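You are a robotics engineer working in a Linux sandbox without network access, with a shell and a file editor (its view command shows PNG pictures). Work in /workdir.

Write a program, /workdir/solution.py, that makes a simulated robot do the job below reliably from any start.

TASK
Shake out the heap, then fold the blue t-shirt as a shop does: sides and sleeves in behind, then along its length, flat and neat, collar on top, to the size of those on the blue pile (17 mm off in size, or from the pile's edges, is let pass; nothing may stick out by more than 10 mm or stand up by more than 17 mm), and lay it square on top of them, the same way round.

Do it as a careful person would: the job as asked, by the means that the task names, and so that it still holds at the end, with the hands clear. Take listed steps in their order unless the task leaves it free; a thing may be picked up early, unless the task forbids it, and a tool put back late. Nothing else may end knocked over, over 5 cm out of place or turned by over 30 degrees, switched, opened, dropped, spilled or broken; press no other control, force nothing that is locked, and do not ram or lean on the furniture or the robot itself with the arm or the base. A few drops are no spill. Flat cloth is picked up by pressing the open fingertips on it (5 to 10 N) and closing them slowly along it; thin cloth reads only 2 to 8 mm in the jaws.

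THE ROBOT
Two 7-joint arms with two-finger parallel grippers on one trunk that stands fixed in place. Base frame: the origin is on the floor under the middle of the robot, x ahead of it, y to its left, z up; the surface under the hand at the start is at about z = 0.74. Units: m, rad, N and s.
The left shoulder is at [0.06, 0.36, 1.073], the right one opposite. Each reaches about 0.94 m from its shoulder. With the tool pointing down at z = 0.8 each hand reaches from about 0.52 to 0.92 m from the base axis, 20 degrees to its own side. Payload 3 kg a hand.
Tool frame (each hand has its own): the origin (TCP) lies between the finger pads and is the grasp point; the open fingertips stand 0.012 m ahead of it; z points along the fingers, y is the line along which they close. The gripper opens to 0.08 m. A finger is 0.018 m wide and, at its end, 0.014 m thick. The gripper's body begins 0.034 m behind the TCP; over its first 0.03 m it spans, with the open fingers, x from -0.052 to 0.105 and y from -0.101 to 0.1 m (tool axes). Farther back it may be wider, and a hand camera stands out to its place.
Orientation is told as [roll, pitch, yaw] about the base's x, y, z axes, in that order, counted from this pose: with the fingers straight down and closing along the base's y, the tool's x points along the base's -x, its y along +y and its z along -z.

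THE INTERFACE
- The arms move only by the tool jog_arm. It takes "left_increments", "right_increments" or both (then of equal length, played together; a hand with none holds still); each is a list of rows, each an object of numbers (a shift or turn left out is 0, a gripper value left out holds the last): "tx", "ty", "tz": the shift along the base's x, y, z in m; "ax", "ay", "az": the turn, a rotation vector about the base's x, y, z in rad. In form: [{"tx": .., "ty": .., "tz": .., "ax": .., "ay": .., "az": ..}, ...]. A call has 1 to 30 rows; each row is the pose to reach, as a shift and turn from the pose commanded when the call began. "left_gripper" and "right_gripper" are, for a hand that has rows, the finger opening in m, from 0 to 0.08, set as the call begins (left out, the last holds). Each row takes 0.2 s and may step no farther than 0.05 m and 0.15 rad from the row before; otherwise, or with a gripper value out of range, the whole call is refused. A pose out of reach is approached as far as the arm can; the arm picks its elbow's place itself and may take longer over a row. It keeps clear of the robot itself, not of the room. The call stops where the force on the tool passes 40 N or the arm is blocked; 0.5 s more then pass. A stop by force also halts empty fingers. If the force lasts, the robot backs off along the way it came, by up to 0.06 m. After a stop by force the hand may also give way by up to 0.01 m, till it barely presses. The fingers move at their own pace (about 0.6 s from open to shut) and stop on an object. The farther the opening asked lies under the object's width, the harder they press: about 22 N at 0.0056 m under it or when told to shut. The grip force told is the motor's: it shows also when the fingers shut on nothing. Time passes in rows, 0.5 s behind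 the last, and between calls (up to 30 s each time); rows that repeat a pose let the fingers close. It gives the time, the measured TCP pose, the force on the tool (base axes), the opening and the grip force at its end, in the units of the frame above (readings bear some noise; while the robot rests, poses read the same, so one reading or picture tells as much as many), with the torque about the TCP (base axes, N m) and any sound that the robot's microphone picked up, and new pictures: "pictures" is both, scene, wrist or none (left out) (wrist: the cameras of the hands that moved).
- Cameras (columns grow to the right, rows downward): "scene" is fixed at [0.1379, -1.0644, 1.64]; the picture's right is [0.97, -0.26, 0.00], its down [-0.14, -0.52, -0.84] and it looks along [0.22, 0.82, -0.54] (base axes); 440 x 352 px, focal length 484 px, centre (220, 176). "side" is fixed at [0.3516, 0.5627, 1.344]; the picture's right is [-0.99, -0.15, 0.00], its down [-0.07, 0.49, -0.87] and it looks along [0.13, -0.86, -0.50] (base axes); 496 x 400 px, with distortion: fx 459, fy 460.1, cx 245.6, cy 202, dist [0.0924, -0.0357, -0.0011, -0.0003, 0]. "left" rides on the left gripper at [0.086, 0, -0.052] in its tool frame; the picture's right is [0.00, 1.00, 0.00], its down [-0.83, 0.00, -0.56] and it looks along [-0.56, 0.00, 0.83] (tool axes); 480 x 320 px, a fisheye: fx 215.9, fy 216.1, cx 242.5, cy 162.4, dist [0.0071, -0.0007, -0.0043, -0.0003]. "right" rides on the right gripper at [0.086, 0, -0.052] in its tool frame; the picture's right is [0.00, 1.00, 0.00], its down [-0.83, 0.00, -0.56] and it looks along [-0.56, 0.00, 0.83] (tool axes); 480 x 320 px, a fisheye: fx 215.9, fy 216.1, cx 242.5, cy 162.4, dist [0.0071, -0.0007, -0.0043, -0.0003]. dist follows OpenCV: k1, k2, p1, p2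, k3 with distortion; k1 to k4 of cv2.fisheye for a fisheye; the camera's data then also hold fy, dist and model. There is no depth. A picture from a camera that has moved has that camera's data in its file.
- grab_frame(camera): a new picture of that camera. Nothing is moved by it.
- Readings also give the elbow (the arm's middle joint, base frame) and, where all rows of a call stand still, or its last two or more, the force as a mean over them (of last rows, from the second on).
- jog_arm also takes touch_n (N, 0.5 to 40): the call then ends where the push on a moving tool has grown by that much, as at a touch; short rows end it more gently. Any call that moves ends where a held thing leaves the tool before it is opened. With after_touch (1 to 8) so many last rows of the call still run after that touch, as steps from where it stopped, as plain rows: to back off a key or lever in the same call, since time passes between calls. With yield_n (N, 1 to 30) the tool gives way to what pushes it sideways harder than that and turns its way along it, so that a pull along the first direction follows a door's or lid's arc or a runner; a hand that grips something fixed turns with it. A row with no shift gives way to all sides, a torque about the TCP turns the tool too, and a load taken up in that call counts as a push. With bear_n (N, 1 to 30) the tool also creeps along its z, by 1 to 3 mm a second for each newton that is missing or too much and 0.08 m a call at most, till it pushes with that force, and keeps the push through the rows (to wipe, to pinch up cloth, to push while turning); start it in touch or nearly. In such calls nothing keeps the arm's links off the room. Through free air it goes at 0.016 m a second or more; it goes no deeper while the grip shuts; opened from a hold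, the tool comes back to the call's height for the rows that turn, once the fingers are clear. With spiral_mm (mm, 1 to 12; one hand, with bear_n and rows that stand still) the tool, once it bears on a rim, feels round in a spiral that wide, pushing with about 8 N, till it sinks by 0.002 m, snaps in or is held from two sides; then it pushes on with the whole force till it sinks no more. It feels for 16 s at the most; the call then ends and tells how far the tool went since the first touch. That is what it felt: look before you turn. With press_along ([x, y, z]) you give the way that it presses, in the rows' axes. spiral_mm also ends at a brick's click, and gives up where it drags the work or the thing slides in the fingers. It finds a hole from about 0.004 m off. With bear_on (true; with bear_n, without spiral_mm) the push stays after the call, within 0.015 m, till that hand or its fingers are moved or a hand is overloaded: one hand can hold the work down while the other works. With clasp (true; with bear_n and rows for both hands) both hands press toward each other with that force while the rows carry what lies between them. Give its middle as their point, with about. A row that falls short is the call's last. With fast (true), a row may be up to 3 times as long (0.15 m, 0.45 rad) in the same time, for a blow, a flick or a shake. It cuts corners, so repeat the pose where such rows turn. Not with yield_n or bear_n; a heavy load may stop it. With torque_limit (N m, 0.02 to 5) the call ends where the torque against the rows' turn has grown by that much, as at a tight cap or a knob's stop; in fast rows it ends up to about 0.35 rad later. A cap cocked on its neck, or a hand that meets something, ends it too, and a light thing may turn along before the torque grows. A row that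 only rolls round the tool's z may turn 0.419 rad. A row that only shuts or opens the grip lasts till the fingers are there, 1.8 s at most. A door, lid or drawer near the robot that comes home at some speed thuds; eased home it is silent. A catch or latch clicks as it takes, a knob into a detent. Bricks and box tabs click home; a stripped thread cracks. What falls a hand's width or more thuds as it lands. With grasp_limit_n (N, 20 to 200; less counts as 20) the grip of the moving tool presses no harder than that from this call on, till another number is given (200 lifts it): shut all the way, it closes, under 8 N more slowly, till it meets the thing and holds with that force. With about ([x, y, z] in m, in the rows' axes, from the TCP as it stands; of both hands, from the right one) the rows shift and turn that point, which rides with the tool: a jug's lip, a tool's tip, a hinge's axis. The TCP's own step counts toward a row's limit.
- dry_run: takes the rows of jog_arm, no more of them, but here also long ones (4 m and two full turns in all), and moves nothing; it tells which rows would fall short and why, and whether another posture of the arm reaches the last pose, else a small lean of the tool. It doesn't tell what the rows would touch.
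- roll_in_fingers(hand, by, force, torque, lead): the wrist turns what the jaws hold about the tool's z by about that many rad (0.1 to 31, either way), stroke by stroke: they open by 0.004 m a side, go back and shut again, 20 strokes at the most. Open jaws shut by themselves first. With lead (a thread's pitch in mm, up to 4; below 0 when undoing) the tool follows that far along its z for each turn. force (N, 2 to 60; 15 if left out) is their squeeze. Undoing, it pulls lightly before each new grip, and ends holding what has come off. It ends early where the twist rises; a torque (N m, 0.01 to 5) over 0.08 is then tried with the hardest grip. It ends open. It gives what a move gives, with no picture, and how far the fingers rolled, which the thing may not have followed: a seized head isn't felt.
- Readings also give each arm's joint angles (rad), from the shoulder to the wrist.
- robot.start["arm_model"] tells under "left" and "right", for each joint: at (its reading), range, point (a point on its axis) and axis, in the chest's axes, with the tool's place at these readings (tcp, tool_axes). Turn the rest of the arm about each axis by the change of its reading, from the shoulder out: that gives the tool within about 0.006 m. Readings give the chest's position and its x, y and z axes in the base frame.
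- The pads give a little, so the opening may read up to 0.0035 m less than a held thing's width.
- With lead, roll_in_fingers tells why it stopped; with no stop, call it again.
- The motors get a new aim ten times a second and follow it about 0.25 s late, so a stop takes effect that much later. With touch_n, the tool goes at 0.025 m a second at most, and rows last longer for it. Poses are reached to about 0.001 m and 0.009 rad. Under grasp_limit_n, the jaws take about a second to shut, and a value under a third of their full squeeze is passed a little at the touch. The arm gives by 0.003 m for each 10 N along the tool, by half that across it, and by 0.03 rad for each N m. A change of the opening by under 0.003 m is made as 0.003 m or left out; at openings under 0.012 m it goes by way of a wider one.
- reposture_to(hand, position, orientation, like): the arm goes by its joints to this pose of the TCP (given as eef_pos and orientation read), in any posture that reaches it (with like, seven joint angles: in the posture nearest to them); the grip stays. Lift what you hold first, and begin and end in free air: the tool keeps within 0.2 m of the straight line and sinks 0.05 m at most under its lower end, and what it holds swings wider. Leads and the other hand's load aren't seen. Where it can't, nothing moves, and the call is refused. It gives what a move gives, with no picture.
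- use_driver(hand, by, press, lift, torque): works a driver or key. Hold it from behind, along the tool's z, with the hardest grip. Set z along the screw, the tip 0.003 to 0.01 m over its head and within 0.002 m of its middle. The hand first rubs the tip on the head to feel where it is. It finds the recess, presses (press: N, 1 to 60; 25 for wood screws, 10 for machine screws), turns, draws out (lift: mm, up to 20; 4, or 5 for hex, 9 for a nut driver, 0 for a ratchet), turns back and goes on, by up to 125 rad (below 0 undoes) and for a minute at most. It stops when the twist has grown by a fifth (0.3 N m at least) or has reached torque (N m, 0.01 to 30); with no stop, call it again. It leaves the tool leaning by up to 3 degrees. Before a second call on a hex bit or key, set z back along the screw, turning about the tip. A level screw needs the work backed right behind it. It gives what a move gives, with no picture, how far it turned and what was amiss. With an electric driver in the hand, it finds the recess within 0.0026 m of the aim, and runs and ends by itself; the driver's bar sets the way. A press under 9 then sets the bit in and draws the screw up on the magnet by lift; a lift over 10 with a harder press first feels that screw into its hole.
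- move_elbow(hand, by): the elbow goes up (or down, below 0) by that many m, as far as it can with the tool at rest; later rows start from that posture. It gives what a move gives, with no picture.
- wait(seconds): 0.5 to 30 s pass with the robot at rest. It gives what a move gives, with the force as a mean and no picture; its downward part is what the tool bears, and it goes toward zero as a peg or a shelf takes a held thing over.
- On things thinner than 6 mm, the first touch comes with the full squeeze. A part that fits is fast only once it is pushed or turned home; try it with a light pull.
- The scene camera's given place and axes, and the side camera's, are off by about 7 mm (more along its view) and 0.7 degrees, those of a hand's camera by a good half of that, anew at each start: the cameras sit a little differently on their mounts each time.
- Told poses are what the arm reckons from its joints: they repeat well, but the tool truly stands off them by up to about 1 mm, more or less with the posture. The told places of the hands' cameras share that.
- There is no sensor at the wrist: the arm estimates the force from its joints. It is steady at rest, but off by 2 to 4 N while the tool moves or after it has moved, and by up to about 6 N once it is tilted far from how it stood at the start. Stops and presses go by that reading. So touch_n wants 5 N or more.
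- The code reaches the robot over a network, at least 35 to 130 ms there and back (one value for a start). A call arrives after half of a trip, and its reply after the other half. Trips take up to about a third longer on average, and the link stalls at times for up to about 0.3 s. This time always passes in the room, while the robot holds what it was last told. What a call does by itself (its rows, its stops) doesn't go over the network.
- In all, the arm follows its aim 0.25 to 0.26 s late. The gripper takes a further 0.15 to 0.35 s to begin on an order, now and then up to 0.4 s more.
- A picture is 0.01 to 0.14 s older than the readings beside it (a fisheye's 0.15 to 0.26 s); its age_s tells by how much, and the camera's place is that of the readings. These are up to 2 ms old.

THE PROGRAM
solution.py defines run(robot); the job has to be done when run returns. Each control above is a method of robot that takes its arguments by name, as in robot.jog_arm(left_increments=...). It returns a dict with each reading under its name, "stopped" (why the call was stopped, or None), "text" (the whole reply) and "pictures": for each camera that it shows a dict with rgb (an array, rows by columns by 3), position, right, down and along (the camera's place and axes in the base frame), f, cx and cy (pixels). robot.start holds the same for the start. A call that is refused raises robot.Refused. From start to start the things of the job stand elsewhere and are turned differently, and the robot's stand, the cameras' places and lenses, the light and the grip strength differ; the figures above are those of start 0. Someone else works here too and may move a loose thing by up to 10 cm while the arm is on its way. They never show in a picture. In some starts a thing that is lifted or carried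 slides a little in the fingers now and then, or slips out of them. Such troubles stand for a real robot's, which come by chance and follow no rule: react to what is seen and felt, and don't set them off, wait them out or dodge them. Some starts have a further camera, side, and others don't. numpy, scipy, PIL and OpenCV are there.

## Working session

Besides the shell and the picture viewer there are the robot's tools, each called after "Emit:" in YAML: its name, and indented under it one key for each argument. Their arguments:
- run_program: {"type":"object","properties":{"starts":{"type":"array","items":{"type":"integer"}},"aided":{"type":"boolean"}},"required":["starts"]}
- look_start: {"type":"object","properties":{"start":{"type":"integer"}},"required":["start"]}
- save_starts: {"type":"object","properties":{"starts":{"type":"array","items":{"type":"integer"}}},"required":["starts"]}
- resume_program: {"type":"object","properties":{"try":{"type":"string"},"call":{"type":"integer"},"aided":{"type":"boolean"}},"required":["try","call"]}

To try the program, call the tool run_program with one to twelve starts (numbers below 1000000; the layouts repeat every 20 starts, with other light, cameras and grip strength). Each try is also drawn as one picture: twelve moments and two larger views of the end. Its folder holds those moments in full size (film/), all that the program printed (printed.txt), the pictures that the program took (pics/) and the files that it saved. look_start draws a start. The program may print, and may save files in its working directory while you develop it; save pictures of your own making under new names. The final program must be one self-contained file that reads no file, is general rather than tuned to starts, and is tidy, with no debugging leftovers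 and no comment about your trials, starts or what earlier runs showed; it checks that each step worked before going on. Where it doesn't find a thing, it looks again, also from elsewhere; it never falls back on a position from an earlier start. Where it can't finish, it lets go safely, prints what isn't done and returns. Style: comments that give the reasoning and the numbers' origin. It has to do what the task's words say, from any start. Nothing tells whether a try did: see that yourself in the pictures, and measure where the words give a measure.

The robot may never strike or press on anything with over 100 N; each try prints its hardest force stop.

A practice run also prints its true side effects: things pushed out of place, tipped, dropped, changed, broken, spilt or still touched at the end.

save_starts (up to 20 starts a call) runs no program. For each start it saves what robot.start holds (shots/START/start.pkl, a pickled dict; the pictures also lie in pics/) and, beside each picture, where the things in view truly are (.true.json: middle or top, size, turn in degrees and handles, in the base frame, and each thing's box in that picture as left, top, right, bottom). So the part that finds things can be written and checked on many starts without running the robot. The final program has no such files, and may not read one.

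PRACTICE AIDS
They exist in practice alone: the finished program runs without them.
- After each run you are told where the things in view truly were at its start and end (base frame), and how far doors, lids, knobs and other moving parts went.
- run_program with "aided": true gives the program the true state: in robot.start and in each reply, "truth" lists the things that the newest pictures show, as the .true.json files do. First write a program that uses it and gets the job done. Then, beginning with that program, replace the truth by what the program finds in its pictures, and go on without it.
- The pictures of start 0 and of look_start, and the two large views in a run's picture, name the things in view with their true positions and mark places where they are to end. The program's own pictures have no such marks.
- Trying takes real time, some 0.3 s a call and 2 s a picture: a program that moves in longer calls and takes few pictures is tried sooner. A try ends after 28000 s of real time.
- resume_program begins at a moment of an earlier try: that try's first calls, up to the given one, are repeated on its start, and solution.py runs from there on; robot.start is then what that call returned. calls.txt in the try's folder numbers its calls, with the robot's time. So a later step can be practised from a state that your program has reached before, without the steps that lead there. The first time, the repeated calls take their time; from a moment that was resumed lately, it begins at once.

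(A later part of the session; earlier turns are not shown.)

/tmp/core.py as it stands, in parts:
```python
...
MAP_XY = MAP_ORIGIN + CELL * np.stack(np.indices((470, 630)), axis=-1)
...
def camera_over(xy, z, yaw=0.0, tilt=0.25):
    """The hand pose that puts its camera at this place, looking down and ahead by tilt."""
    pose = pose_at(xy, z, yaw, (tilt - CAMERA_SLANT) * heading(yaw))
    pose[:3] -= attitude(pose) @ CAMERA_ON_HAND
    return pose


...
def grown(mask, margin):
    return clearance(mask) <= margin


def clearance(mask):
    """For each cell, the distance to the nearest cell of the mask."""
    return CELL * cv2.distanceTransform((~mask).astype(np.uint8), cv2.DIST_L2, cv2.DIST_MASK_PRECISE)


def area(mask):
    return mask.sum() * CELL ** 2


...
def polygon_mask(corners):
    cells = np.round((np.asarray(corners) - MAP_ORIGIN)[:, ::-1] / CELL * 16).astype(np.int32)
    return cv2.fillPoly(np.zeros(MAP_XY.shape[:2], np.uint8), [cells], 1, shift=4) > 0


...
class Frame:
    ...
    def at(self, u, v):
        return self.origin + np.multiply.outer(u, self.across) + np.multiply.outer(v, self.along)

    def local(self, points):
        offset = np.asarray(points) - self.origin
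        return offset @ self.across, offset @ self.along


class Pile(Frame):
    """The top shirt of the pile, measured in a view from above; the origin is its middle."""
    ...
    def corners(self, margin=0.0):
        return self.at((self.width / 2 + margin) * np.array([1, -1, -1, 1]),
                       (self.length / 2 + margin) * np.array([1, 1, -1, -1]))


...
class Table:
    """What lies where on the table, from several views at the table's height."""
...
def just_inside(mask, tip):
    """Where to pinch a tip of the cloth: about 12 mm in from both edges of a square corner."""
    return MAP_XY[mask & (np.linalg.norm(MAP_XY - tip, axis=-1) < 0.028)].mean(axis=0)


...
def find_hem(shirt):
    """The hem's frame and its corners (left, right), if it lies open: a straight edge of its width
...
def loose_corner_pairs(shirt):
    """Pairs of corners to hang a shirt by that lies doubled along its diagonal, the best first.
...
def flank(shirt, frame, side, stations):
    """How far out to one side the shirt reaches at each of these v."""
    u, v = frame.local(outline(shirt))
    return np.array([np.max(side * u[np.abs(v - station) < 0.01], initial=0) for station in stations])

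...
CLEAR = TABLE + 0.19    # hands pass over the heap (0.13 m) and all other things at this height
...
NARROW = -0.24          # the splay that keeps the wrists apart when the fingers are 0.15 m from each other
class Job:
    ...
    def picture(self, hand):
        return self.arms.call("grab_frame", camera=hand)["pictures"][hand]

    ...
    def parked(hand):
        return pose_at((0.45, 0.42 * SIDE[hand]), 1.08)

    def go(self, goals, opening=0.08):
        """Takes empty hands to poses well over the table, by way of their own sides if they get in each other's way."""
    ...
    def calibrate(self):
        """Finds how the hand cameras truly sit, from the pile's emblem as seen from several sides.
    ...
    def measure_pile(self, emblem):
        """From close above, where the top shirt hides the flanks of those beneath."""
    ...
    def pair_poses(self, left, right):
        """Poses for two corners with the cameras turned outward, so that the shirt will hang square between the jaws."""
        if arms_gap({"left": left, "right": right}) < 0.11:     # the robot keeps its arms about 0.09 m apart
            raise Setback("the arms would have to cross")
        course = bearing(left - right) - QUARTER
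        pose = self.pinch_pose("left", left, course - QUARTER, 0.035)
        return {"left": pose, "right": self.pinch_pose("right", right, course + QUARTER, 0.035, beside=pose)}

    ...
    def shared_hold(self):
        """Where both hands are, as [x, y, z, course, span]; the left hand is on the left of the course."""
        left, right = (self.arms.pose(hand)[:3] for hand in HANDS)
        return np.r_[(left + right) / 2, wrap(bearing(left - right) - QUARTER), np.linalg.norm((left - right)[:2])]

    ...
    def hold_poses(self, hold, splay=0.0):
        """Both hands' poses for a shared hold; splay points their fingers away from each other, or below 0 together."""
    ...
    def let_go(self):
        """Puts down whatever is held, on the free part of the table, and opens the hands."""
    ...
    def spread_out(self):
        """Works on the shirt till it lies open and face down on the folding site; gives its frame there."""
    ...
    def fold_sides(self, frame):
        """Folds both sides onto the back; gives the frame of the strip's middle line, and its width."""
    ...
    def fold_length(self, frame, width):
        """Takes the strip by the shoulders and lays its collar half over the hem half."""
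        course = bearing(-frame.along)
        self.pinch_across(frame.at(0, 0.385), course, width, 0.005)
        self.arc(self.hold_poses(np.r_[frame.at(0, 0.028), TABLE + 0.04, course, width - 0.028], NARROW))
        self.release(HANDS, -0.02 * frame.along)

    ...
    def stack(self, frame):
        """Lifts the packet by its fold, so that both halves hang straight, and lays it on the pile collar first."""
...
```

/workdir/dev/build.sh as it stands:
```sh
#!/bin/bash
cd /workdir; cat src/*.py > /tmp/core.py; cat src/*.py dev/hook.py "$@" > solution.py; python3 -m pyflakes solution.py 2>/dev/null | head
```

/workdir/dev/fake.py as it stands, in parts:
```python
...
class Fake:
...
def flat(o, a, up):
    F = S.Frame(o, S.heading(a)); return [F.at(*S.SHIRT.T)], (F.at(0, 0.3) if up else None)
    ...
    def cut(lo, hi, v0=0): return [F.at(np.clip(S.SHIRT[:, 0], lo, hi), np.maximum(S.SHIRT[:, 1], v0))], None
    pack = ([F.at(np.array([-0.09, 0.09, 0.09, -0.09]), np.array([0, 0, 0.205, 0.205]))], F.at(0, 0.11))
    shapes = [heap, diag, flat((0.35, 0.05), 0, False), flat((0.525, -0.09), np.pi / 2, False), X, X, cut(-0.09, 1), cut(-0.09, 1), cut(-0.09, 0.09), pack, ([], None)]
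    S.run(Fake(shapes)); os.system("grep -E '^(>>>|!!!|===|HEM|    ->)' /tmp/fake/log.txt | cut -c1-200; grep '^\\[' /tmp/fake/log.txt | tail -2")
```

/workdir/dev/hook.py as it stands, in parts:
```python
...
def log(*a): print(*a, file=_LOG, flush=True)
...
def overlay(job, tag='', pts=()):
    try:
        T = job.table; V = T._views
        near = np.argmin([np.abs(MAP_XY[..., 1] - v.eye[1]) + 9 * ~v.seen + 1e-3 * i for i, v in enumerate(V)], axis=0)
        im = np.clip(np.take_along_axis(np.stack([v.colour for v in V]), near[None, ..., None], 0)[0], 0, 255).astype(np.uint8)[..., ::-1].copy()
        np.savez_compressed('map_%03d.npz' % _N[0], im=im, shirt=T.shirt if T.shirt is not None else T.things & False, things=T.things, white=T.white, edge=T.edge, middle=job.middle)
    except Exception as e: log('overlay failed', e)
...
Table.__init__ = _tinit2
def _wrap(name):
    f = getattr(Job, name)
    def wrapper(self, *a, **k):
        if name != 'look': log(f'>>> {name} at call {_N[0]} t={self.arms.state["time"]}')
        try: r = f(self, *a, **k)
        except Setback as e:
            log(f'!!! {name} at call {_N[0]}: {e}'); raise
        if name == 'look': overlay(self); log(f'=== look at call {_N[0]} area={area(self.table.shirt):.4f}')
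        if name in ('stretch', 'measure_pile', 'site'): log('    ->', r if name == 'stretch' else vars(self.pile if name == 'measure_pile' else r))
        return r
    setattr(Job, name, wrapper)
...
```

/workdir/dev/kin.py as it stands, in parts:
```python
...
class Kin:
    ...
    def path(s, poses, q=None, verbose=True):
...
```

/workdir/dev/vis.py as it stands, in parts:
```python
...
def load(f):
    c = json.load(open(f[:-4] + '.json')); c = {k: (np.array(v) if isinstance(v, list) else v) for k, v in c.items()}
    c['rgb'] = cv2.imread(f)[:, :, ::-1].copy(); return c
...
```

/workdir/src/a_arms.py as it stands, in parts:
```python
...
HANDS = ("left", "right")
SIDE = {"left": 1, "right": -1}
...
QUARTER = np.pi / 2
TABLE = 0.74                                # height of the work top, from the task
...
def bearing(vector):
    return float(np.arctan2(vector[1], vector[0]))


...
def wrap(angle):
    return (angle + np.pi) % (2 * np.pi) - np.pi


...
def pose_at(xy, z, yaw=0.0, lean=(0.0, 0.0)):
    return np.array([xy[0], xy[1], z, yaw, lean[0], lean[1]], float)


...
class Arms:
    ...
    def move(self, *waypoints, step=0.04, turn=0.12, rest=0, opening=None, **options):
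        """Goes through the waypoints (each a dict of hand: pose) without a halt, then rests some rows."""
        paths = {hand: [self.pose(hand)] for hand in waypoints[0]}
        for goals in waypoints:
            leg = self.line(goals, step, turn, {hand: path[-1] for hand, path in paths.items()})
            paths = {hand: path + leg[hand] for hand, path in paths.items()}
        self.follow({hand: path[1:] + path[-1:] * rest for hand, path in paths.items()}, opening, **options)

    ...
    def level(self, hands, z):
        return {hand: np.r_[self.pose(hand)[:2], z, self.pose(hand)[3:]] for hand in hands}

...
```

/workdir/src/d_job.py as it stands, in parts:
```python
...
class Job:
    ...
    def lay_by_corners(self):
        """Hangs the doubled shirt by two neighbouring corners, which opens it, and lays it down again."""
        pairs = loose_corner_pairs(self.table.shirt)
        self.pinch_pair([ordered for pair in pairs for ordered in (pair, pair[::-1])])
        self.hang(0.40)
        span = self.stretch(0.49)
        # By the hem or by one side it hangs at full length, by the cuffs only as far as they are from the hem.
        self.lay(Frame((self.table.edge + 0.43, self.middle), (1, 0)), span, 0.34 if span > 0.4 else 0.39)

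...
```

View /workdir/view/m.png

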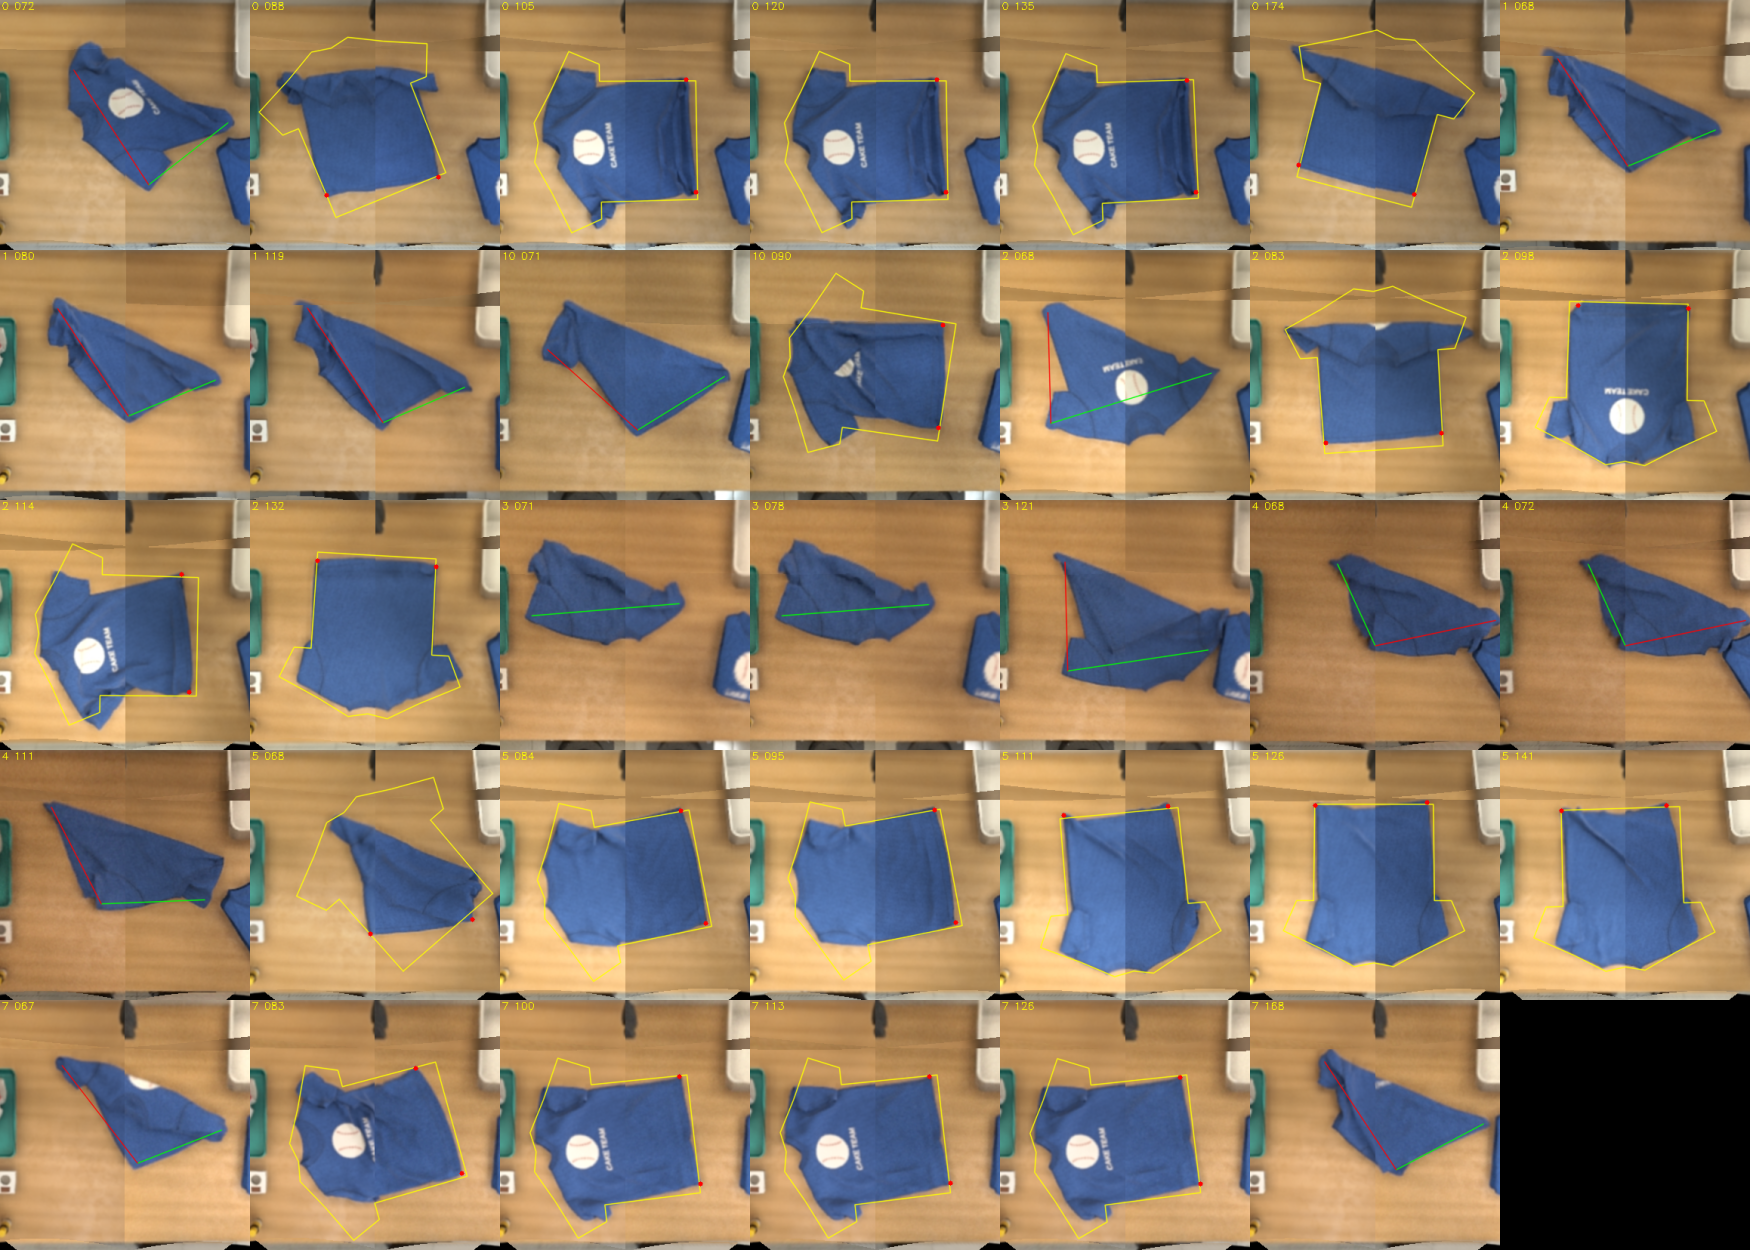

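```bash
cd /workdir && python3 - <<'E'
s=open('dev/hook.py').read()
a=s.index("def _wrap(name)")
s=s[:a]+'''class OutOfTime(Exception): pass
_LIMIT = [3000]
def mm(a): return np.round(1000 * np.asarray(a, float)).astype(int).tolist()
def _wrap(name):
    f = getattr(Job, name)
    def wrapper(self, *a, **k):
        if name in ('shake_out', 'lay_by_corners', 'lay_by_hem') and _time.time() - _T0 > _LIMIT[0]: raise OutOfTime
        if name not in ('look', 'flaws', 'track', 'stretch', 'fold_edge'): log(f'>>> {name} at call {_N[0]} t={self.arms.state["time"]}')
        try: r = f(self, *a, **k)
        except Setback as e:
            log(f'!!! {name} at call {_N[0]}: {e}'); raise
        if name == 'look': overlay(self); log(f'=== look at call {_N[0]} area={area(self.table.shirt):.4f}')
        if name == 'stretch': log(f'    -> span {r:.3f}')
        if name == 'measure_pile': log('    PILE', _json.dumps({k: np.round(v, 4).tolist() for k, v in vars(self.pile).items()}))
        if name == 'flaws': log('    -> flaws', r, mm([np.percentile(abs(a[1]), 90), abs(a[1]).max()]), mm([flank(self.table.shirt, a[0], s, np.arange(0.29, 0.37, 0.02)).max() for s in (1, -1)]))
        if name in ('track', 'spread_out'):
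            log('    FRAME', _N[0], mm(r.origin), round(np.degrees(wrap(bearing(r.along) - np.pi)), 1), {k: mm(v) for k, v in a[1].items()} if a else '')
            for s in (1, -1): log('    FLANK', s, mm(flank(self.table.shirt, r, s, np.arange(0.01, 0.41, 0.03))))
        if name == 'fold_edge': log('    FOLD', mm(r[0].origin), round(np.degrees(bearing(r[0].along)), 1), 'width', mm(r[1]), 'at v', mm(a[0].local(r[0].origin)))
        return r
    setattr(Job, name, wrapper)
for _n in 'look flaws track stretch measure_pile calibrate shake_out spread_out lay_by_corners lay_by_hem let_go fold_side fold_length fold_edge stack spread_sleeves'.split():
    if hasattr(Job, _n): _wrap(_n)
'''
open('dev/hook.py','w').write(s)
E
cat > dev/x3.py <<'E'

def views(job, tag):
    p = job.pile; log('VIEWS', tag, _N[0])
    job.go({'right': camera_over(p.origin + [0.02, 0], 1.1, tilt=0.2), 'left': job.parked('left')}); job.picture('right')
    job.go({'right': pose_at((0.45, -0.5), 1.1)})
    job.go({'left': camera_over(p.origin + [0.0, 0.33], 0.93, -QUARTER, 1.25)}); job.picture('left')
    job.go({'left': job.parked('left')})

def run(robot):
    job = Job(robot); job.measure_pile(job.calibrate())
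    for attempt in range(2):
        try:
            frame = job.spread_out()
            frame, widths = job.fold_sides(frame); log('    WIDTHS', mm(widths))
            job.fold_length(frame, widths[-3:].mean())
            job.stack(frame)
            hold = job.shared_hold()
            views(job, 'laid')
            p = job.pile
            poses = job.hold_poses(np.r_[p.at(0, -0.09), CLEAR, hold[3], 0.14], NARROW)
            job.go(poses, 0.012)
            job.arms.move(job.arms.level(HANDS, p.top + 0.06)); job.arms.move(job.arms.level(HANDS, p.top + 0.031), step=0.01, rest=2)
            job.arms.move(job.arms.level(HANDS, p.top + 0.07), step=0.01)
            views(job, 'patted')
            return
        except Setback as e:
            log('!!! run', e); job.let_go()
        except OutOfTime: return
E
dev/build.sh dev/x3.py; python3 - <<'E'
s=open('/workdir/dev/fake.py').read()
s=s.replace("shapes = [heap, diag, flat((0.35, 0.05), 0, False), flat((0.525, -0.09), np.pi / 2, False), X, X, cut(-0.09, 1), cut(-0.09, 1), cut(-0.09, 0.09), pack, ([], None)]","shapes = [heap, diag, flat((0.35, 0.05), 0, False), flat((0.525, -0.04), np.pi / 2, False), X, X, cut(-1, 0.09), cut(-1, 0.09), cut(-0.09, 0.09), pack, ([], None)]")
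s=s.replace("'^(>>>|!!!|===|HEM|    ->)'","'^(>>>|!!!|===|VIEW|    [-A-Z])'")
open('/workdir/dev/fake.py','w').write(s)
E
time python3 dev/fake.py | uniq | tail -70
```

```text
>>> calibrate at call 0 t=0.0
>>> measure_pile at call 18 t=16.6
    PILE {"origin": [0.4407, -0.3297], "along": [0.9799, 0.1994], "across": [-0.1994, 0.9799], "width": 0.1748, "length": 0.2138, "top": 0.7766, "emblem": [0.4077, -0.3365]}
>>> spread_out at call 21 t=20.0
=== look at call 27 area=0.0251
>>> shake_out at call 27 t=22.4
    -> span 0.437
=== look at call 66 area=0.1028
>>> lay_by_corners at call 66 t=82.3
!!! lay_by_corners at call 66: the hands cannot get at two corners of the shirt
>>> let_go at call 66 t=82.3
=== look at call 70 area=0.1027
>>> lay_by_corners at call 70 t=83.9
!!! lay_by_corners at call 70: the hands cannot get at two corners of the shirt
>>> let_go at call 70 t=83.9
=== look at call 74 area=0.1027
>>> shake_out at call 74 t=85.5
!!! shake_out at call 84: no room for the left hand at the cloth
>>> let_go at call 84 t=101.6
=== look at call 95 area=0.1405
    -> flaws ['it is off the site'] [3, 4] [234, 236]
>>> shake_out at call 95 t=112.7
!!! shake_out at call 117: no room for the right hand at the cloth
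>>> let_go at call 117 t=148.7
=== look at call 125 area=0.1442
    -> flaws ['it is off the site'] [3, 10] [235, 237]
>>> shake_out at call 125 t=158.9
!!! shake_out at call 135: no room for the left hand at the cloth
>>> let_go at call 135 t=176.0
=== look at call 143 area=0.1407
    -> flaws [] [3, 4] [236, 236]
    FRAME 143 [721, 51] 0.0 
    FLANK 1 [155, 155, 157, 156, 156, 156, 156, 158, 202, 216, 230, 236, 182, 118]
    FLANK -1 [155, 155, 156, 156, 158, 158, 158, 158, 204, 218, 230, 236, 180, 116]
>>> fold_side at call 143 t=186.0
=== look at call 154 area=0.1407
    FRAME 154 [720, 49] 0.2 {1: 88}
    FLANK 1 [153, 153, 155, 155, 154, 154, 154, 156, 200, 214, 228, 234, 179, 115]
    FLANK -1 [157, 157, 157, 158, 160, 160, 160, 160, 208, 220, 232, 238, 179, 119]
=== look at call 165 area=0.1074
    FRAME 165 [720, 49] 0.1 {1: 88}
    FLANK 1 [87, 89, 89, 89, 89, 89, 87, 89, 88, 86, 86, 86, 86, 80]
    FLANK -1 [157, 157, 157, 157, 159, 159, 159, 159, 206, 220, 232, 238, 182, 118]
>>> fold_side at call 165 t=212.0
=== look at call 176 area=0.1074
    FRAME 176 [720, 51] -0.3 {1: 88, -1: 88}
    FLANK 1 [89, 91, 91, 91, 91, 91, 90, 92, 92, 90, 90, 90, 90, 84]
    FLANK -1 [155, 155, 155, 155, 157, 157, 156, 156, 202, 216, 228, 234, 178, 114]
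=== look at call 188 area=0.0738
    FRAME 188 [721, 50] -0.1 {1: 88, -1: 88}
    FLANK 1 [88, 90, 90, 91, 91, 91, 89, 91, 91, 89, 89, 89, 89, 83]
    FLANK -1 [88, 88, 88, 88, 87, 87, 87, 87, 89, 87, 87, 87, 87, 79]
    WIDTHS [178, 178, 178, 178, 178, 178, 178, 178, 176, 178, 176, 180, 178, 176, 176, 176, 178, 176]
>>> fold_length at call 188 t=241.1
>>> stack at call 195 t=252.2
=== look at call 199 area=0.0363
    FOLD [516, 49] -0.0 width 178 at v [0, 205]
>>> measure_pile at call 199 t=254.8
    PILE {"origin": [0.4406, -0.3297], "along": [0.9799, 0.1994], "across": [-0.1994, 0.9799], "width": 0.1748, "length": 0.2136, "top": 0.7766, "emblem": [0.4077, -0.3366]}
VIEWS laid 210
VIEWS patted 221
[227] snap left picture<views
[228] go<views  t=298.2 real=13 L[0.45, 0.42, 1.08, 0.0, -0.0, 0.0] w=0.08 F=[0.0, 0.0, 0.0] 
real	0m14.091s
user	0m14.082s
sys	0m0.740s
```

```bash
cd /workdir && cat > dev/t_pair.py <<'E'
import sys,glob,re,time; sys.path[:0]=['/tmp','/workdir/dev']
from dv import *
from numpy import array
def job_for(f):
    d=np.load(f); run=os.path.dirname(f)
    P=None
    for l in open(run+'/log.txt'):
        if "-> {'origin'" in l and 'width' in l: P=eval(l.split('->')[1]); break
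        if 'PILE' in l: P=json.loads(l.split('PILE')[1]); break
    pile=Pile.__new__(Pile); vars(pile).update({k:np.array(v) if isinstance(v,list) else v for k,v in P.items()})
    T=Table.__new__(Table); T.things=d['things']; T.edge=float(d['edge']); T.wall=T.edge+0.64; T.shirt=d['shirt']; T.white=d['white']
    on=polygon_mask(pile.corners(0.016)); beyond=(MAP_XY[...,0]<T.edge+0.01)|(MAP_XY[...,0]>T.wall-0.02)
    T.height=np.select([MAP_XY[...,0]>T.wall-0.015,grown(T.things,0.006),on],[1.0,T.THING,pile.top-TABLE+0.004],0.0)
    T.hand_room=clearance(T.height>=T.THING); T.cloth_room=clearance(T.things|beyond|on)
    J=Job.__new__(Job); J.table=T; J.pile=pile; J.middle=float(d['middle']); return J
if __name__=='__main__':
  for f in sorted(glob.glob('/workdir/runs/%s_start*/map_*.npz'%sys.argv[1])):
    J=job_for(f); m=J.table.shirt
    if area(m)<0.05: continue
    hem=find_hem(m); t=time.time()
    if hem: pair=[just_inside(m,c) for c in hem[1:]]; pairs=[pair,pair[::-1]]
    else: pairs=[o for p in loose_corner_pairs(m) for o in (p,p[::-1])]
    out=[]
    for p in pairs:
        try: q=J.pair_poses(*p); c=bearing(p[0]-p[1])-QUARTER; out.append('ok'+str([(round(np.degrees(wrap(q[h][3]-c+SIDE[h]*QUARTER))),round(float(np.linalg.norm(q[h][4:])),2)) for h in HANDS]))
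        except Setback as e: out.append(str(e)[:20])
    print(f.split('start')[1][:-4],'hem' if hem else 'tips',out,'%.1f'%(time.time()-t))
E
python3 dev/t_pair.py 020
```

```text
0/map_072 tips ['the arms would have ', 'ok[(0, 0.0), (-165, 0.0)]', 'ok[(0, 0.0), (0, 0.0)]', 'the arms would have '] 0.2
0/map_088 hem ['ok[(0, 0.0), (0, 0.0)]', 'the arms would have '] 0.0
0/map_105 hem ['the arms would have ', 'ok[(0, 0.16), (0, 0.0)]'] 0.0
0/map_120 hem ['the arms would have ', 'ok[(0, 0.16), (0, 0.0)]'] 0.0
0/map_135 hem ['the arms would have ', 'ok[(0, 0.16), (0, 0.0)]'] 0.0
0/map_174 hem ['ok[(0, 0.32), (0, 0.0)]', 'the arms would have '] 0.0
1/map_068 tips ['the arms would have ', 'ok[(0, 0.0), (0, 0.4)]', 'ok[(0, 0.0), (0, 0.0)]', 'the arms would have '] 0.2
1/map_080 tips ['the arms would have ', 'ok[(0, 0.0), (0, 0.48)]', 'ok[(0, 0.0), (0, 0.0)]', 'the arms would have '] 0.2
1/map_119 tips ['the arms would have ', 'ok[(0, 0.0), (0, 0.0)]', 'ok[(0, 0.0), (0, 0.0)]', 'the arms would have '] 0.3
10/map_071 tips ['the arms would have ', 'ok[(0, 0.0), (0, 0.4)]', 'ok[(15, 0.48), (0, 0.0)]', 'the arms would have '] 0.3
10/map_090 hem ['the arms would have ', 'no room for the left'] 0.1
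2/map_068 tips ['the arms would have ', 'ok[(0, 0.4), (-15, 0.0)]', 'the arms would have ', 'no room for the righ'] 0.2
2/map_083 hem ['ok[(0, 0.0), (0, 0.0)]', 'the arms would have '] 0.0
2/map_098 hem ['the arms would have ', 'ok[(0, 0.0), (0, 0.16)]'] 0.0
2/map_114 hem ['the arms would have ', 'ok[(0, 0.16), (0, 0.0)]'] 0.0
2/map_132 hem ['the arms would have ', 'ok[(0, 0.0), (0, 0.0)]'] 0.0
3/map_071 tips ['the arms would have ', 'no room for the left'] 0.2
3/map_078 tips ['the arms would have ', 'no room for the left'] 0.3
3/map_121 tips ['the arms would have ', 'ok[(0, 0.0), (0, 0.0)]', 'the arms would have ', 'no room for the righ'] 0.2
4/map_068 tips ['ok[(0, 0.0), (0, 0.0)]', 'the arms would have ', 'the arms would have ', 'no room for the righ'] 0.2
4/map_072 tips ['ok[(0, 0.0), (0, 0.0)]', 'the arms would have ', 'the arms would have ', 'no room for the righ'] 0.3
4/map_111 tips ['the arms would have ', 'ok[(0, 0.0), (0, 0.0)]', 'ok[(0, 0.0), (0, 0.0)]', 'the arms would have '] 0.2
5/map_068 hem ['ok[(0, 0.0), (0, 0.0)]', 'the arms would have '] 0.0
5/map_084 hem ['the arms would have ', 'ok[(0, 0.4), (0, 0.0)]'] 0.0
5/map_095 hem ['the arms would have ', 'ok[(-15, 0.32), (0, 0.0)]'] 0.1
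5/map_111 hem ['the arms would have ', 'ok[(0, 0.0), (0, 0.0)]'] 0.0
5/map_126 hem ['the arms would have ', 'ok[(0, 0.0), (0, 0.0)]'] 0.1
5/map_141 hem ['the arms would have ', 'ok[(0, 0.0), (0, 0.0)]'] 0.0
7/map_067 tips ['the arms would have ', 'ok[(0, 0.0), (0, 0.08)]', 'ok[(0, 0.0), (0, 0.0)]', 'the arms would have '] 0.2
7/map_083 hem ['the arms would have ', 'ok[(-30, 0.4), (0, 0.0)]'] 0.0
7/map_100 hem ['the arms would have ', 'ok[(-30, 0.48), (0, 0.0)]'] 0.0
7/map_113 hem ['the arms would have ', 'ok[(-30, 0.48), (0, 0.0)]'] 0.0
7/map_126 hem ['the arms would have ', 'ok[(-30, 0.48), (0, 0.0)]'] 0.0
7/map_168 tips ['the arms would have ', 'no room for the righ', 'ok[(0, 0.0), (0, 0.0)]', 'the arms would have '] 0.2
```

```bash
cd /workdir && sed -i 's/self.lay(Frame((self.table.edge + 0.43, self.middle), (1, 0)), span, 0.34 if span > 0.4 else 0.39)/self.lay(Frame((min(self.table.edge + 0.43, 0.72), self.middle), (1, 0)), span, 0.34 if span > 0.4 else 0.38)/' src/d_job.py && dev/build.sh dev/x3.py
```

```text
(no output)
```

Emit:
run_program:
  starts: [0,1,2,3,4,5,6,7,8,9,10,11]
  aided: true

```text
start 0: the program ran to its end; ended at 297 s after 170 calls; force stops 0; side effects: none; picture: runs/021_start0/film.png
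truly, at the start (base frame, m): blue t-shirt middle [0.42, -0.087, 0.774], its own corners (two of the hem, then the upper outer ends) [[0.409, -0.12, 0.741], [0.398, -0.063, 0.742], [0.411, 0.026, 0.741], [0.463, -0.14, 0.741]], the middle of its top edge [0.415, -0.062, 0.797], 18% lying open; folded blue t-shirt middle [0.438, -0.314, 0.771], turned -75.0 degrees; icing bottle middle [0.548, -0.59, 0.791], turned -90.0 degrees; icing bottle middle [0.468, -0.59, 0.791], turned -90.0 degrees; folded blue t-shirt middle [0.448, -0.302, 0.75], turned -77.0 degrees; icing bottle middle [0.388, -0.59, 0.791], turned -90.0 degrees; grass nozzle middle [0.498, -0.66, 0.756], turned -90.0 degrees; star nozzle middle [0.438, -0.66, 0.759], turned -90.0 degrees; washing basket middle [0.773, -0.37, 0.777], turned -90.0 degrees; round nozzle middle [0.378, -0.66, 0.758], turned -90.0 degrees
truly, at the end (base frame, m): blue t-shirt middle [0.647, 0.036, 0.75], its own corners (two of the hem, then the upper outer ends) [[0.738, 0.231, 0.742], [0.481, 0.093, 0.75], [0.556, -0.217, 0.748], [0.757, 0.222, 0.753]], the middle of its top edge [0.596, 0.03, 0.754], 47% lying open; folded blue t-shirt middle [0.438, -0.314, 0.771], turned -75.0 degrees

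start 1: the program ran to its end; ended at 300 s after 161 calls; force stops 0; side effects: none; picture: runs/021_start1/film.png
truly, at the start (base frame, m): blue t-shirt middle [0.464, -0.082, 0.776], its own corners (two of the hem, then the upper outer ends) [[0.529, -0.083, 0.742], [0.469, -0.088, 0.741], [0.427, 0.013, 0.741], [0.517, -0.158, 0.746]], the middle of its top edge [0.376, -0.081, 0.75], 19% lying open; folded blue t-shirt middle [0.46, -0.351, 0.771], turned -90.0 degrees; folded blue t-shirt middle [0.47, -0.348, 0.75], turned -93.0 degrees; icing bottle middle [0.518, -0.59, 0.791], turned -90.0 degrees; icing bottle middle [0.598, -0.59, 0.791], turned -90.0 degrees; icing bottle middle [0.438, -0.59, 0.791], turned -90.0 degrees; washing basket middle [0.785, -0.333, 0.777], turned -93.0 degrees; small dropper bottle middle [0.358, 0.369, 0.773], turned -115.0 degrees; small dropper bottle middle [0.398, 0.411, 0.773], turned -65.0 degrees
truly, at the end (base frame, m): blue t-shirt middle [0.59, 0.047, 0.746], its own corners (two of the hem, then the upper outer ends) [[0.562, -0.22, 0.758], [0.493, 0.041, 0.757], [0.792, 0.227, 0.747], [0.376, 0.011, 0.746]], the middle of its top edge [0.546, 0.203, 0.742], 66% lying open; folded blue t-shirt middle [0.46, -0.351, 0.771], turned -90.0 degrees; small dropper bottle middle [0.398, 0.411, 0.773], turned -65.0 degrees; striped tea towel middle [0.657, 0.504, 0.767], its own corners [[0.67, 0.646, 0.766], [0.592, 0.504, 0.745], [0.738, 0.402, 0.747], [0.727, 0.488, 0.745]], 20% lying open

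start 2: the program ran to its end; ended at 305 s after 159 calls; force stops 0; side effects: none; picture: runs/021_start2/film.png
truly, at the start (base frame, m): blue t-shirt middle [0.414, -0.082, 0.776], its own corners (two of the hem, then the upper outer ends) [[0.479, -0.083, 0.742], [0.419, -0.088, 0.741], [0.377, 0.013, 0.741], [0.467, -0.158, 0.746]], the middle of its top edge [0.326, -0.081, 0.75], 19% lying open; folded blue t-shirt middle [0.445, -0.357, 0.771], turned -78.0 degrees; folded blue t-shirt middle [0.456, -0.345, 0.75], turned -81.0 degrees; icing bottle middle [0.548, -0.59, 0.791], turned -90.0 degrees; icing bottle middle [0.468, -0.59, 0.791], turned -90.0 degrees; icing bottle middle [0.388, -0.59, 0.791], turned -90.0 degrees; washing basket middle [0.737, -0.358, 0.777], turned -91.0 degrees; grass nozzle middle [0.498, -0.66, 0.756], turned -90.0 degrees; star nozzle middle [0.438, -0.66, 0.759], turned -90.0 degrees; round nozzle middle [0.378, -0.66, 0.758], turned -90.0 degrees
truly, at the end (base frame, m): blue t-shirt middle [0.464, 0.063, 0.781], its own corners (two of the hem, then the upper outer ends) [[0.435, 0.039, 0.742], [0.528, 0.052, 0.745], [0.488, 0.041, 0.831], [0.399, 0.041, 0.745]], the middle of its top edge [0.512, -0.023, 0.742], 13% lying open; folded blue t-shirt middle [0.445, -0.357, 0.771], turned -78.0 degrees; folded blue t-shirt middle [0.456, -0.345, 0.75], turned -81.0 degrees

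start 3: the program ran to its end; ended at 350 s after 205 calls; force stops 0; side effects: none; picture: runs/021_start3/film.png
truly, at the start (base frame, m): blue t-shirt middle [0.512, -0.063, 0.774], its own corners (two of the hem, then the upper outer ends) [[0.523, -0.029, 0.741], [0.534, -0.087, 0.742], [0.521, -0.175, 0.741], [0.469, -0.01, 0.741]], the middle of its top edge [0.517, -0.087, 0.797], 18% lying open; folded blue t-shirt middle [0.572, -0.302, 0.771], turned -102.0 degrees; folded blue t-shirt middle [0.581, -0.304, 0.75], turned -104.0 degrees; icing bottle middle [0.568, -0.59, 0.791], turned -90.0 degrees; icing bottle middle [0.648, -0.59, 0.791], turned -90.0 degrees; icing bottle middle [0.488, -0.59, 0.791], turned -90.0 degrees; washing basket middle [0.859, -0.371, 0.777], turned -92.0 degrees; small dropper bottle middle [0.408, 0.369, 0.773], turned -115.0 degrees; small dropper bottle middle [0.448, 0.411, 0.773], turned -65.0 degrees
truly, at the end (base frame, m): blue t-shirt middle [0.568, -0.279, 0.792], its own corners (two of the hem, then the upper outer ends) [[0.629, -0.275, 0.796], [0.586, -0.4, 0.747], [0.535, -0.353, 0.797], [0.605, -0.288, 0.787]], the middle of its top edge [0.691, -0.286, 0.787], 32% lying open; small dropper bottle middle [0.448, 0.411, 0.773], turned -65.0 degrees; small dropper bottle middle [0.408, 0.369, 0.773], turned -115.0 degrees; icing bottle middle [0.488, -0.59, 0.791], turned -90.0 degrees; colour holder middle [0.518, 0.495, 0.753], turned -90.0 degrees; icing bottle middle [0.568, -0.59, 0.791], turned -90.0 degrees; round nozzle middle [0.478, -0.66, 0.758], turned -90.0 degrees; icing bottle middle [0.648, -0.59, 0.791], turned -90.0 degrees; star nozzle middle [0.538,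 -0.66, 0.759], turned -90.0 degrees; folded blue t-shirt middle [0.574, -0.303, 0.771], turned -104.0 degrees; grass nozzle middle [0.598, -0.66, 0.756], turned -90.0 degrees; striped tea towel middle [0.707, 0.504, 0.767], its own corners [[0.72, 0.646, 0.766], [0.642, 0.504, 0.745], [0.788, 0.402, 0.747], [0.777, 0.488, 0.745]], 20% lying open; towel tray middle [0.693, 0.495, 0.752], turned -90.0 degrees; folded blue t-shirt middle [0.584, -0.304, 0.75], turned -106.0 degrees

start 4: the program ran to its end; ended at 272 s after 162 calls; force stops 0; side effects: none; picture: runs/021_start4/film.png
truly, at the start (base frame, m): blue t-shirt middle [0.412, -0.063, 0.774], its own corners (two of the hem, then the upper outer ends) [[0.423, -0.029, 0.741], [0.434, -0.087, 0.742], [0.421, -0.175, 0.741], [0.369, -0.01, 0.741]], the middle of its top edge [0.417, -0.087, 0.797], 18% lying open; folded blue t-shirt middle [0.457, -0.334, 0.771], turned -58.0 degrees; folded blue t-shirt middle [0.462, -0.329, 0.75], turned -60.0 degrees; icing bottle middle [0.548, -0.59, 0.791], turned -90.0 degrees; icing bottle middle [0.468, -0.59, 0.791], turned -90.0 degrees; washing basket middle [0.768, -0.348, 0.777], turned -87.0 degrees; icing bottle middle [0.388, -0.59, 0.791], turned -90.0 degrees; grass nozzle middle [0.498, -0.66, 0.756], turned -90.0 degrees; star nozzle middle [0.438, -0.66, 0.759], turned -90.0 degrees; small dropper bottle middle [0.308, 0.369, 0.773], turned -115.0 degrees; small dropper bottle middle [0.348, 0.411, 0.773], turned -65.0 degrees; round nozzle middle [0.378, -0.66, 0.758], turned -90.0 degrees
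truly, at the end (base frame, m): blue t-shirt middle [0.595, 0.005, 0.748], its own corners (two of the hem, then the upper outer ends) [[0.759, 0.222, 0.752], [0.581, 0.077, 0.742], [0.574, -0.246, 0.751], [0.455, 0.182, 0.745]], the middle of its top edge [0.456, -0.079, 0.742], 61% lying open; folded blue t-shirt middle [0.457, -0.334, 0.771], turned -58.0 degrees; folded blue t-shirt middle [0.462, -0.329, 0.75], turned -60.0 degrees

start 5: the program ran to its end; ended at 251 s after 143 calls; force stops 1, the hardest at 40 N; side effects: none; picture: runs/021_start5/film.png
truly, at the start (base frame, m): blue t-shirt middle [0.418, -0.068, 0.776], its own corners (two of the hem, then the upper outer ends) [[0.353, -0.067, 0.742], [0.413, -0.062, 0.741], [0.455, -0.163, 0.741], [0.365, 0.008, 0.746]], the middle of its top edge [0.506, -0.069, 0.75], 19% lying open; folded blue t-shirt middle [0.421, -0.369, 0.771], turned -80.0 degrees; folded blue t-shirt middle [0.432, -0.357, 0.75], turned -83.0 degrees; washing basket middle [0.757, -0.34, 0.777], turned -84.0 degrees; icing bottle middle [0.548, -0.59, 0.791], turned -90.0 degrees; icing bottle middle [0.468, -0.59, 0.791], turned -90.0 degrees
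truly, at the end (base frame, m): blue t-shirt middle [0.61, 0.057, 0.746], its own corners (two of the hem, then the upper outer ends) [[0.416, 0.222, 0.743], [0.41, -0.094, 0.742], [0.677, -0.19, 0.745], [0.691, 0.28, 0.756]], the middle of its top edge [0.612, 0.05, 0.747], 70% lying open; folded blue t-shirt middle [0.421, -0.369, 0.771], turned -80.0 degrees; striped tea towel middle [0.607, 0.504, 0.767], its own corners [[0.62, 0.646, 0.766], [0.542, 0.504, 0.745], [0.688, 0.402, 0.747], [0.677, 0.488, 0.745]], 20% lying open

start 6: the program ran to its end; ended at 438 s after 251 calls; force stops 0; side effects: none; picture: runs/021_start6/film.png
truly, at the start (base frame, m): blue t-shirt middle [0.42, -0.087, 0.774], its own corners (two of the hem, then the upper outer ends) [[0.409, -0.121, 0.741], [0.398, -0.063, 0.742], [0.411, 0.025, 0.741], [0.463, -0.14, 0.741]], the middle of its top edge [0.415, -0.063, 0.797], 18% lying open; folded blue t-shirt middle [0.424, -0.343, 0.771], turned -109.0 degrees; folded blue t-shirt middle [0.433, -0.341, 0.75], turned -112.0 degrees; washing basket middle [0.755, -0.323, 0.777], turned -96.0 degrees; icing bottle middle [0.548, -0.59, 0.791], turned -90.0 degrees; icing bottle middle [0.468, -0.59, 0.791], turned -90.0 degrees; icing bottle middle [0.388, -0.59, 0.791], turned -90.0 degrees
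truly, at the end (base frame, m): blue t-shirt middle [0.404, -0.332, 0.795], its own corners (two of the hem, then the upper outer ends) [[0.48, -0.312, 0.803], [0.444, -0.414, 0.791], [0.459, -0.334, 0.796], [0.394, -0.331, 0.786]], the middle of its top edge [0.519, -0.352, 0.784], 31% lying open; small dropper bottle middle [0.348, 0.411, 0.773], turned -65.0 degrees; icing bottle middle [0.468, -0.59, 0.791], turned -90.0 degrees; icing bottle middle [0.388, -0.59, 0.791], turned -90.0 degrees; colour holder middle [0.418, 0.495, 0.753], turned -90.0 degrees; small dropper bottle middle [0.308, 0.453, 0.773], turned -90.0 degrees; icing bottle middle [0.548, -0.59, 0.791], turned -90.0 degrees; small dropper bottle middle [0.308, 0.369, 0.773], turned -115.0 degrees; striped tea towel middle [0.607, 0.504, 0.767], its own corners [[0.62, 0.646, 0.766], [0.542, 0.504, 0.745], [0.688, 0.402, 0.747], [0.677, 0.488, 0.745]], 20% lying open; folded blue t-shirt middle [0.424, -0.343, 0.771], turned -109.0 degrees; towel tray middle [0.593, 0.495, 0.752], turned -90.0 degrees; star nozzle middle [0.438, -0.66, 0.759], turned -90.0 degrees; grass nozzle middle [0.498, -0.66, 0.756], turned -90.0 degrees; folded blue t-shirt middle [0.433, -0.341, 0.75], turned -112.0 degrees; round nozzle middle [0.378, -0.66, 0.758], turned -90.0 degrees

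start 7: the program ran to its end; ended at 227 s after 129 calls; force stops 1, the hardest at 40 N; side effects: none; picture: runs/021_start7/film.png
truly, at the start (base frame, m): blue t-shirt middle [0.42, -0.187, 0.774], its own corners (two of the hem, then the upper outer ends) [[0.409, -0.22, 0.741], [0.398, -0.163, 0.742], [0.411, -0.074, 0.741], [0.463, -0.24, 0.741]], the middle of its top edge [0.415, -0.162, 0.797], 18% lying open; folded blue t-shirt middle [0.486, -0.447, 0.771], turned -96.0 degrees; folded blue t-shirt middle [0.496, -0.45, 0.75], turned -98.0 degrees; icing bottle middle [0.388, -0.69, 0.791], turned -90.0 degrees; icing bottle middle [0.468, -0.69, 0.791], turned -90.0 degrees; icing bottle middle [0.548, -0.69, 0.791], turned -90.0 degrees; round nozzle middle [0.378, -0.76, 0.758], turned -90.0 degrees; star nozzle middle [0.438, -0.76, 0.759], turned -90.0 degrees
truly, at the end (base frame, m): blue t-shirt middle [0.606, -0.103, 0.751], its own corners (two of the hem, then the upper outer ends) [[0.536, -0.31, 0.742], [0.46, -0.043, 0.755], [0.734, 0.135, 0.749], [0.556, -0.308, 0.761]], the middle of its top edge [0.579, -0.06, 0.761], 44% lying open; folded blue t-shirt middle [0.486, -0.447, 0.771], turned -96.0 degrees; folded blue t-shirt middle [0.496, -0.45, 0.75], turned -98.0 degrees; striped tea towel middle [0.607, 0.404, 0.767], its own corners [[0.62, 0.546, 0.766], [0.542, 0.404, 0.745], [0.688, 0.302, 0.747], [0.677, 0.388, 0.745]], 20% lying open

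start 8: the program ran to its end; ended at 340 s after 205 calls; force stops 0; side effects: none; picture: runs/021_start8/film.png
truly, at the start (base frame, m): blue t-shirt middle [0.47, -0.087, 0.774], its own corners (two of the hem, then the upper outer ends) [[0.459, -0.12, 0.741], [0.448, -0.063, 0.742], [0.461, 0.026, 0.741], [0.513, -0.14, 0.741]], the middle of its top edge [0.465, -0.062, 0.797], 18% lying open; folded blue t-shirt middle [0.499, -0.373, 0.771], turned -91.0 degrees; folded blue t-shirt middle [0.509, -0.371, 0.75], turned -94.0 degrees; icing bottle middle [0.518, -0.59, 0.791], turned -90.0 degrees; icing bottle middle [0.438, -0.59, 0.791], turned -90.0 degrees; small dropper bottle middle [0.358, 0.369, 0.773], turned -115.0 degrees; small dropper bottle middle [0.398, 0.411, 0.773], turned -65.0 degrees; icing bottle middle [0.598, -0.59, 0.791], turned -90.0 degrees; small dropper bottle middle [0.358, 0.453, 0.773], turned -90.0 degrees; star nozzle middle [0.488, -0.66, 0.759], turned -90.0 degrees; washing basket middle [0.803, -0.325, 0.777], turned -83.0 degrees; round nozzle middle [0.428, -0.66, 0.758], turned -90.0 degrees; colour holder middle [0.468, 0.495, 0.753], turned -90.0 degrees; small dropper bottle middle [0.398, 0.495, 0.773], turned -115.0 degrees; striped tea towel middle [0.657, 0.504, 0.767], its own corners [[0.67, 0.646, 0.766], [0.592, 0.504, 0.745], [0.738, 0.402, 0.747], [0.727, 0.488, 0.745]], 20% lying open; towel tray middle [0.643, 0.495, 0.752], turned -90.0 degrees
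truly, at the end (base frame, m): blue t-shirt middle [0.534, 0.062, 0.778], its own corners (two of the hem, then the upper outer ends) [[0.565, 0.07, 0.741], [0.549, 0.022, 0.742], [0.563, 0.017, 0.793], [0.573, 0.104, 0.801]], the middle of its top edge [0.502, 0.061, 0.79], 13% lying open; folded blue t-shirt middle [0.499, -0.373, 0.771], turned -91.0 degrees; small dropper bottle middle [0.398, 0.411, 0.773], turned -65.0 degrees; striped tea towel middle [0.657, 0.504, 0.767], its own corners [[0.67, 0.646, 0.766], [0.592, 0.504, 0.745], [0.738, 0.402, 0.747], [0.727, 0.488, 0.745]], 20% lying open

start 9: the program ran to its end; ended at 246 s after 134 calls; force stops 0; side effects: dropper purple tipped; picture: runs/021_start9/film.png
truly, at the start (base frame, m): blue t-shirt middle [0.412, -0.063, 0.774], its own corners (two of the hem, then the upper outer ends) [[0.423, -0.029, 0.741], [0.434, -0.087, 0.742], [0.421, -0.175, 0.741], [0.369, -0.01, 0.741]], the middle of its top edge [0.417, -0.087, 0.797], 18% lying open; folded blue t-shirt middle [0.491, -0.343, 0.771], turned -93.0 degrees; folded blue t-shirt middle [0.501, -0.343, 0.75], turned -96.0 degrees; icing bottle middle [0.468, -0.59, 0.791], turned -90.0 degrees; icing bottle middle [0.548, -0.59, 0.791], turned -90.0 degrees; icing bottle middle [0.388, -0.59, 0.791], turned -90.0 degrees; washing basket middle [0.762, -0.326, 0.777], turned -92.0 degrees
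truly, at the end (base frame, m): blue t-shirt middle [0.468, 0.035, 0.781], its own corners (two of the hem, then the upper outer ends) [[0.555, -0.014, 0.742], [0.473, -0.017, 0.741], [0.461, 0.106, 0.744], [0.507, 0.061, 0.786]], the middle of its top edge [0.486, 0.085, 0.789], 14% lying open; folded blue t-shirt middle [0.491, -0.343, 0.771], turned -93.0 degrees; folded blue t-shirt middle [0.501, -0.343, 0.75], turned -96.0 degrees; striped tea towel middle [0.607, 0.504, 0.767], its own corners [[0.62, 0.646, 0.766], [0.542, 0.504, 0.745], [0.688, 0.402, 0.747], [0.677, 0.488, 0.745]], 20% lying open

start 10: the program ran to its end; ended at 220 s after 122 calls; force stops 1, the hardest at 40 N; side effects: none; picture: runs/021_start10/film.png
truly, at the start (base frame, m): blue t-shirt middle [0.52, -0.087, 0.774], its own corners (two of the hem, then the upper outer ends) [[0.509, -0.121, 0.741], [0.498, -0.063, 0.742], [0.511, 0.025, 0.741], [0.563, -0.14, 0.741]], the middle of its top edge [0.515, -0.063, 0.797], 18% lying open; folded blue t-shirt middle [0.559, -0.343, 0.771], turned -105.0 degrees; folded blue t-shirt middle [0.568, -0.343, 0.75], turned -107.0 degrees; icing bottle middle [0.568, -0.59, 0.791], turned -90.0 degrees; icing bottle middle [0.648, -0.59, 0.791], turned -90.0 degrees; icing bottle middle [0.488, -0.59, 0.791], turned -90.0 degrees; washing basket middle [0.866, -0.363, 0.777], turned -91.0 degrees; grass nozzle middle [0.598, -0.66, 0.756], turned -90.0 degrees; star nozzle middle [0.538, -0.66, 0.759], turned -90.0 degrees; small dropper bottle middle [0.408, 0.369, 0.773], turned -115.0 degrees; round nozzle middle [0.478, -0.66, 0.758], turned -90.0 degrees
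truly, at the end (base frame, m): blue t-shirt middle [0.681, 0.048, 0.747], its own corners (two of the hem, then the upper outer ends) [[0.654, -0.223, 0.744], [0.514, 0.019, 0.742], [0.74, 0.241, 0.751], [0.516, 0.071, 0.745]], the middle of its top edge [0.737, 0.202, 0.748], 54% lying open; folded blue t-shirt middle [0.559, -0.343, 0.771], turned -105.0 degrees

start 11: the program ran to its end; ended at 249 s after 134 calls; force stops 0; side effects: none; picture: runs/021_start11/film.png
truly, at the start (base frame, m): blue t-shirt middle [0.414, -0.082, 0.776], its own corners (two of the hem, then the upper outer ends) [[0.479, -0.083, 0.742], [0.419, -0.088, 0.741], [0.377, 0.013, 0.741], [0.467, -0.158, 0.746]], the middle of its top edge [0.326, -0.081, 0.75], 19% lying open; folded blue t-shirt middle [0.458, -0.377, 0.771], turned -83.0 degrees; folded blue t-shirt middle [0.47, -0.368, 0.75], turned -86.0 degrees; washing basket middle [0.737, -0.354, 0.777], turned -97.0 degrees; icing bottle middle [0.548, -0.59, 0.791], turned -90.0 degrees; small dropper bottle middle [0.308, 0.369, 0.773], turned -115.0 degrees; icing bottle middle [0.468, -0.59, 0.791], turned -90.0 degrees; small dropper bottle middle [0.348, 0.411, 0.773], turned -65.0 degrees; icing bottle middle [0.388, -0.59, 0.791], turned -90.0 degrees
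truly, at the end (base frame, m): blue t-shirt middle [0.573, 0.011, 0.747], its own corners (two of the hem, then the upper outer ends) [[0.495, 0.074, 0.741], [0.725, 0.177, 0.746], [0.47, 0.204, 0.743], [0.536, -0.253, 0.749]], the middle of its top edge [0.431, -0.048, 0.742], 60% lying open; folded blue t-shirt middle [0.458, -0.377, 0.771], turned -83.0 degrees; striped tea towel middle [0.607, 0.504, 0.767], its own corners [[0.62, 0.646, 0.766], [0.542, 0.504, 0.745], [0.688, 0.402, 0.747], [0.677, 0.488, 0.745]], 20% lying open
```

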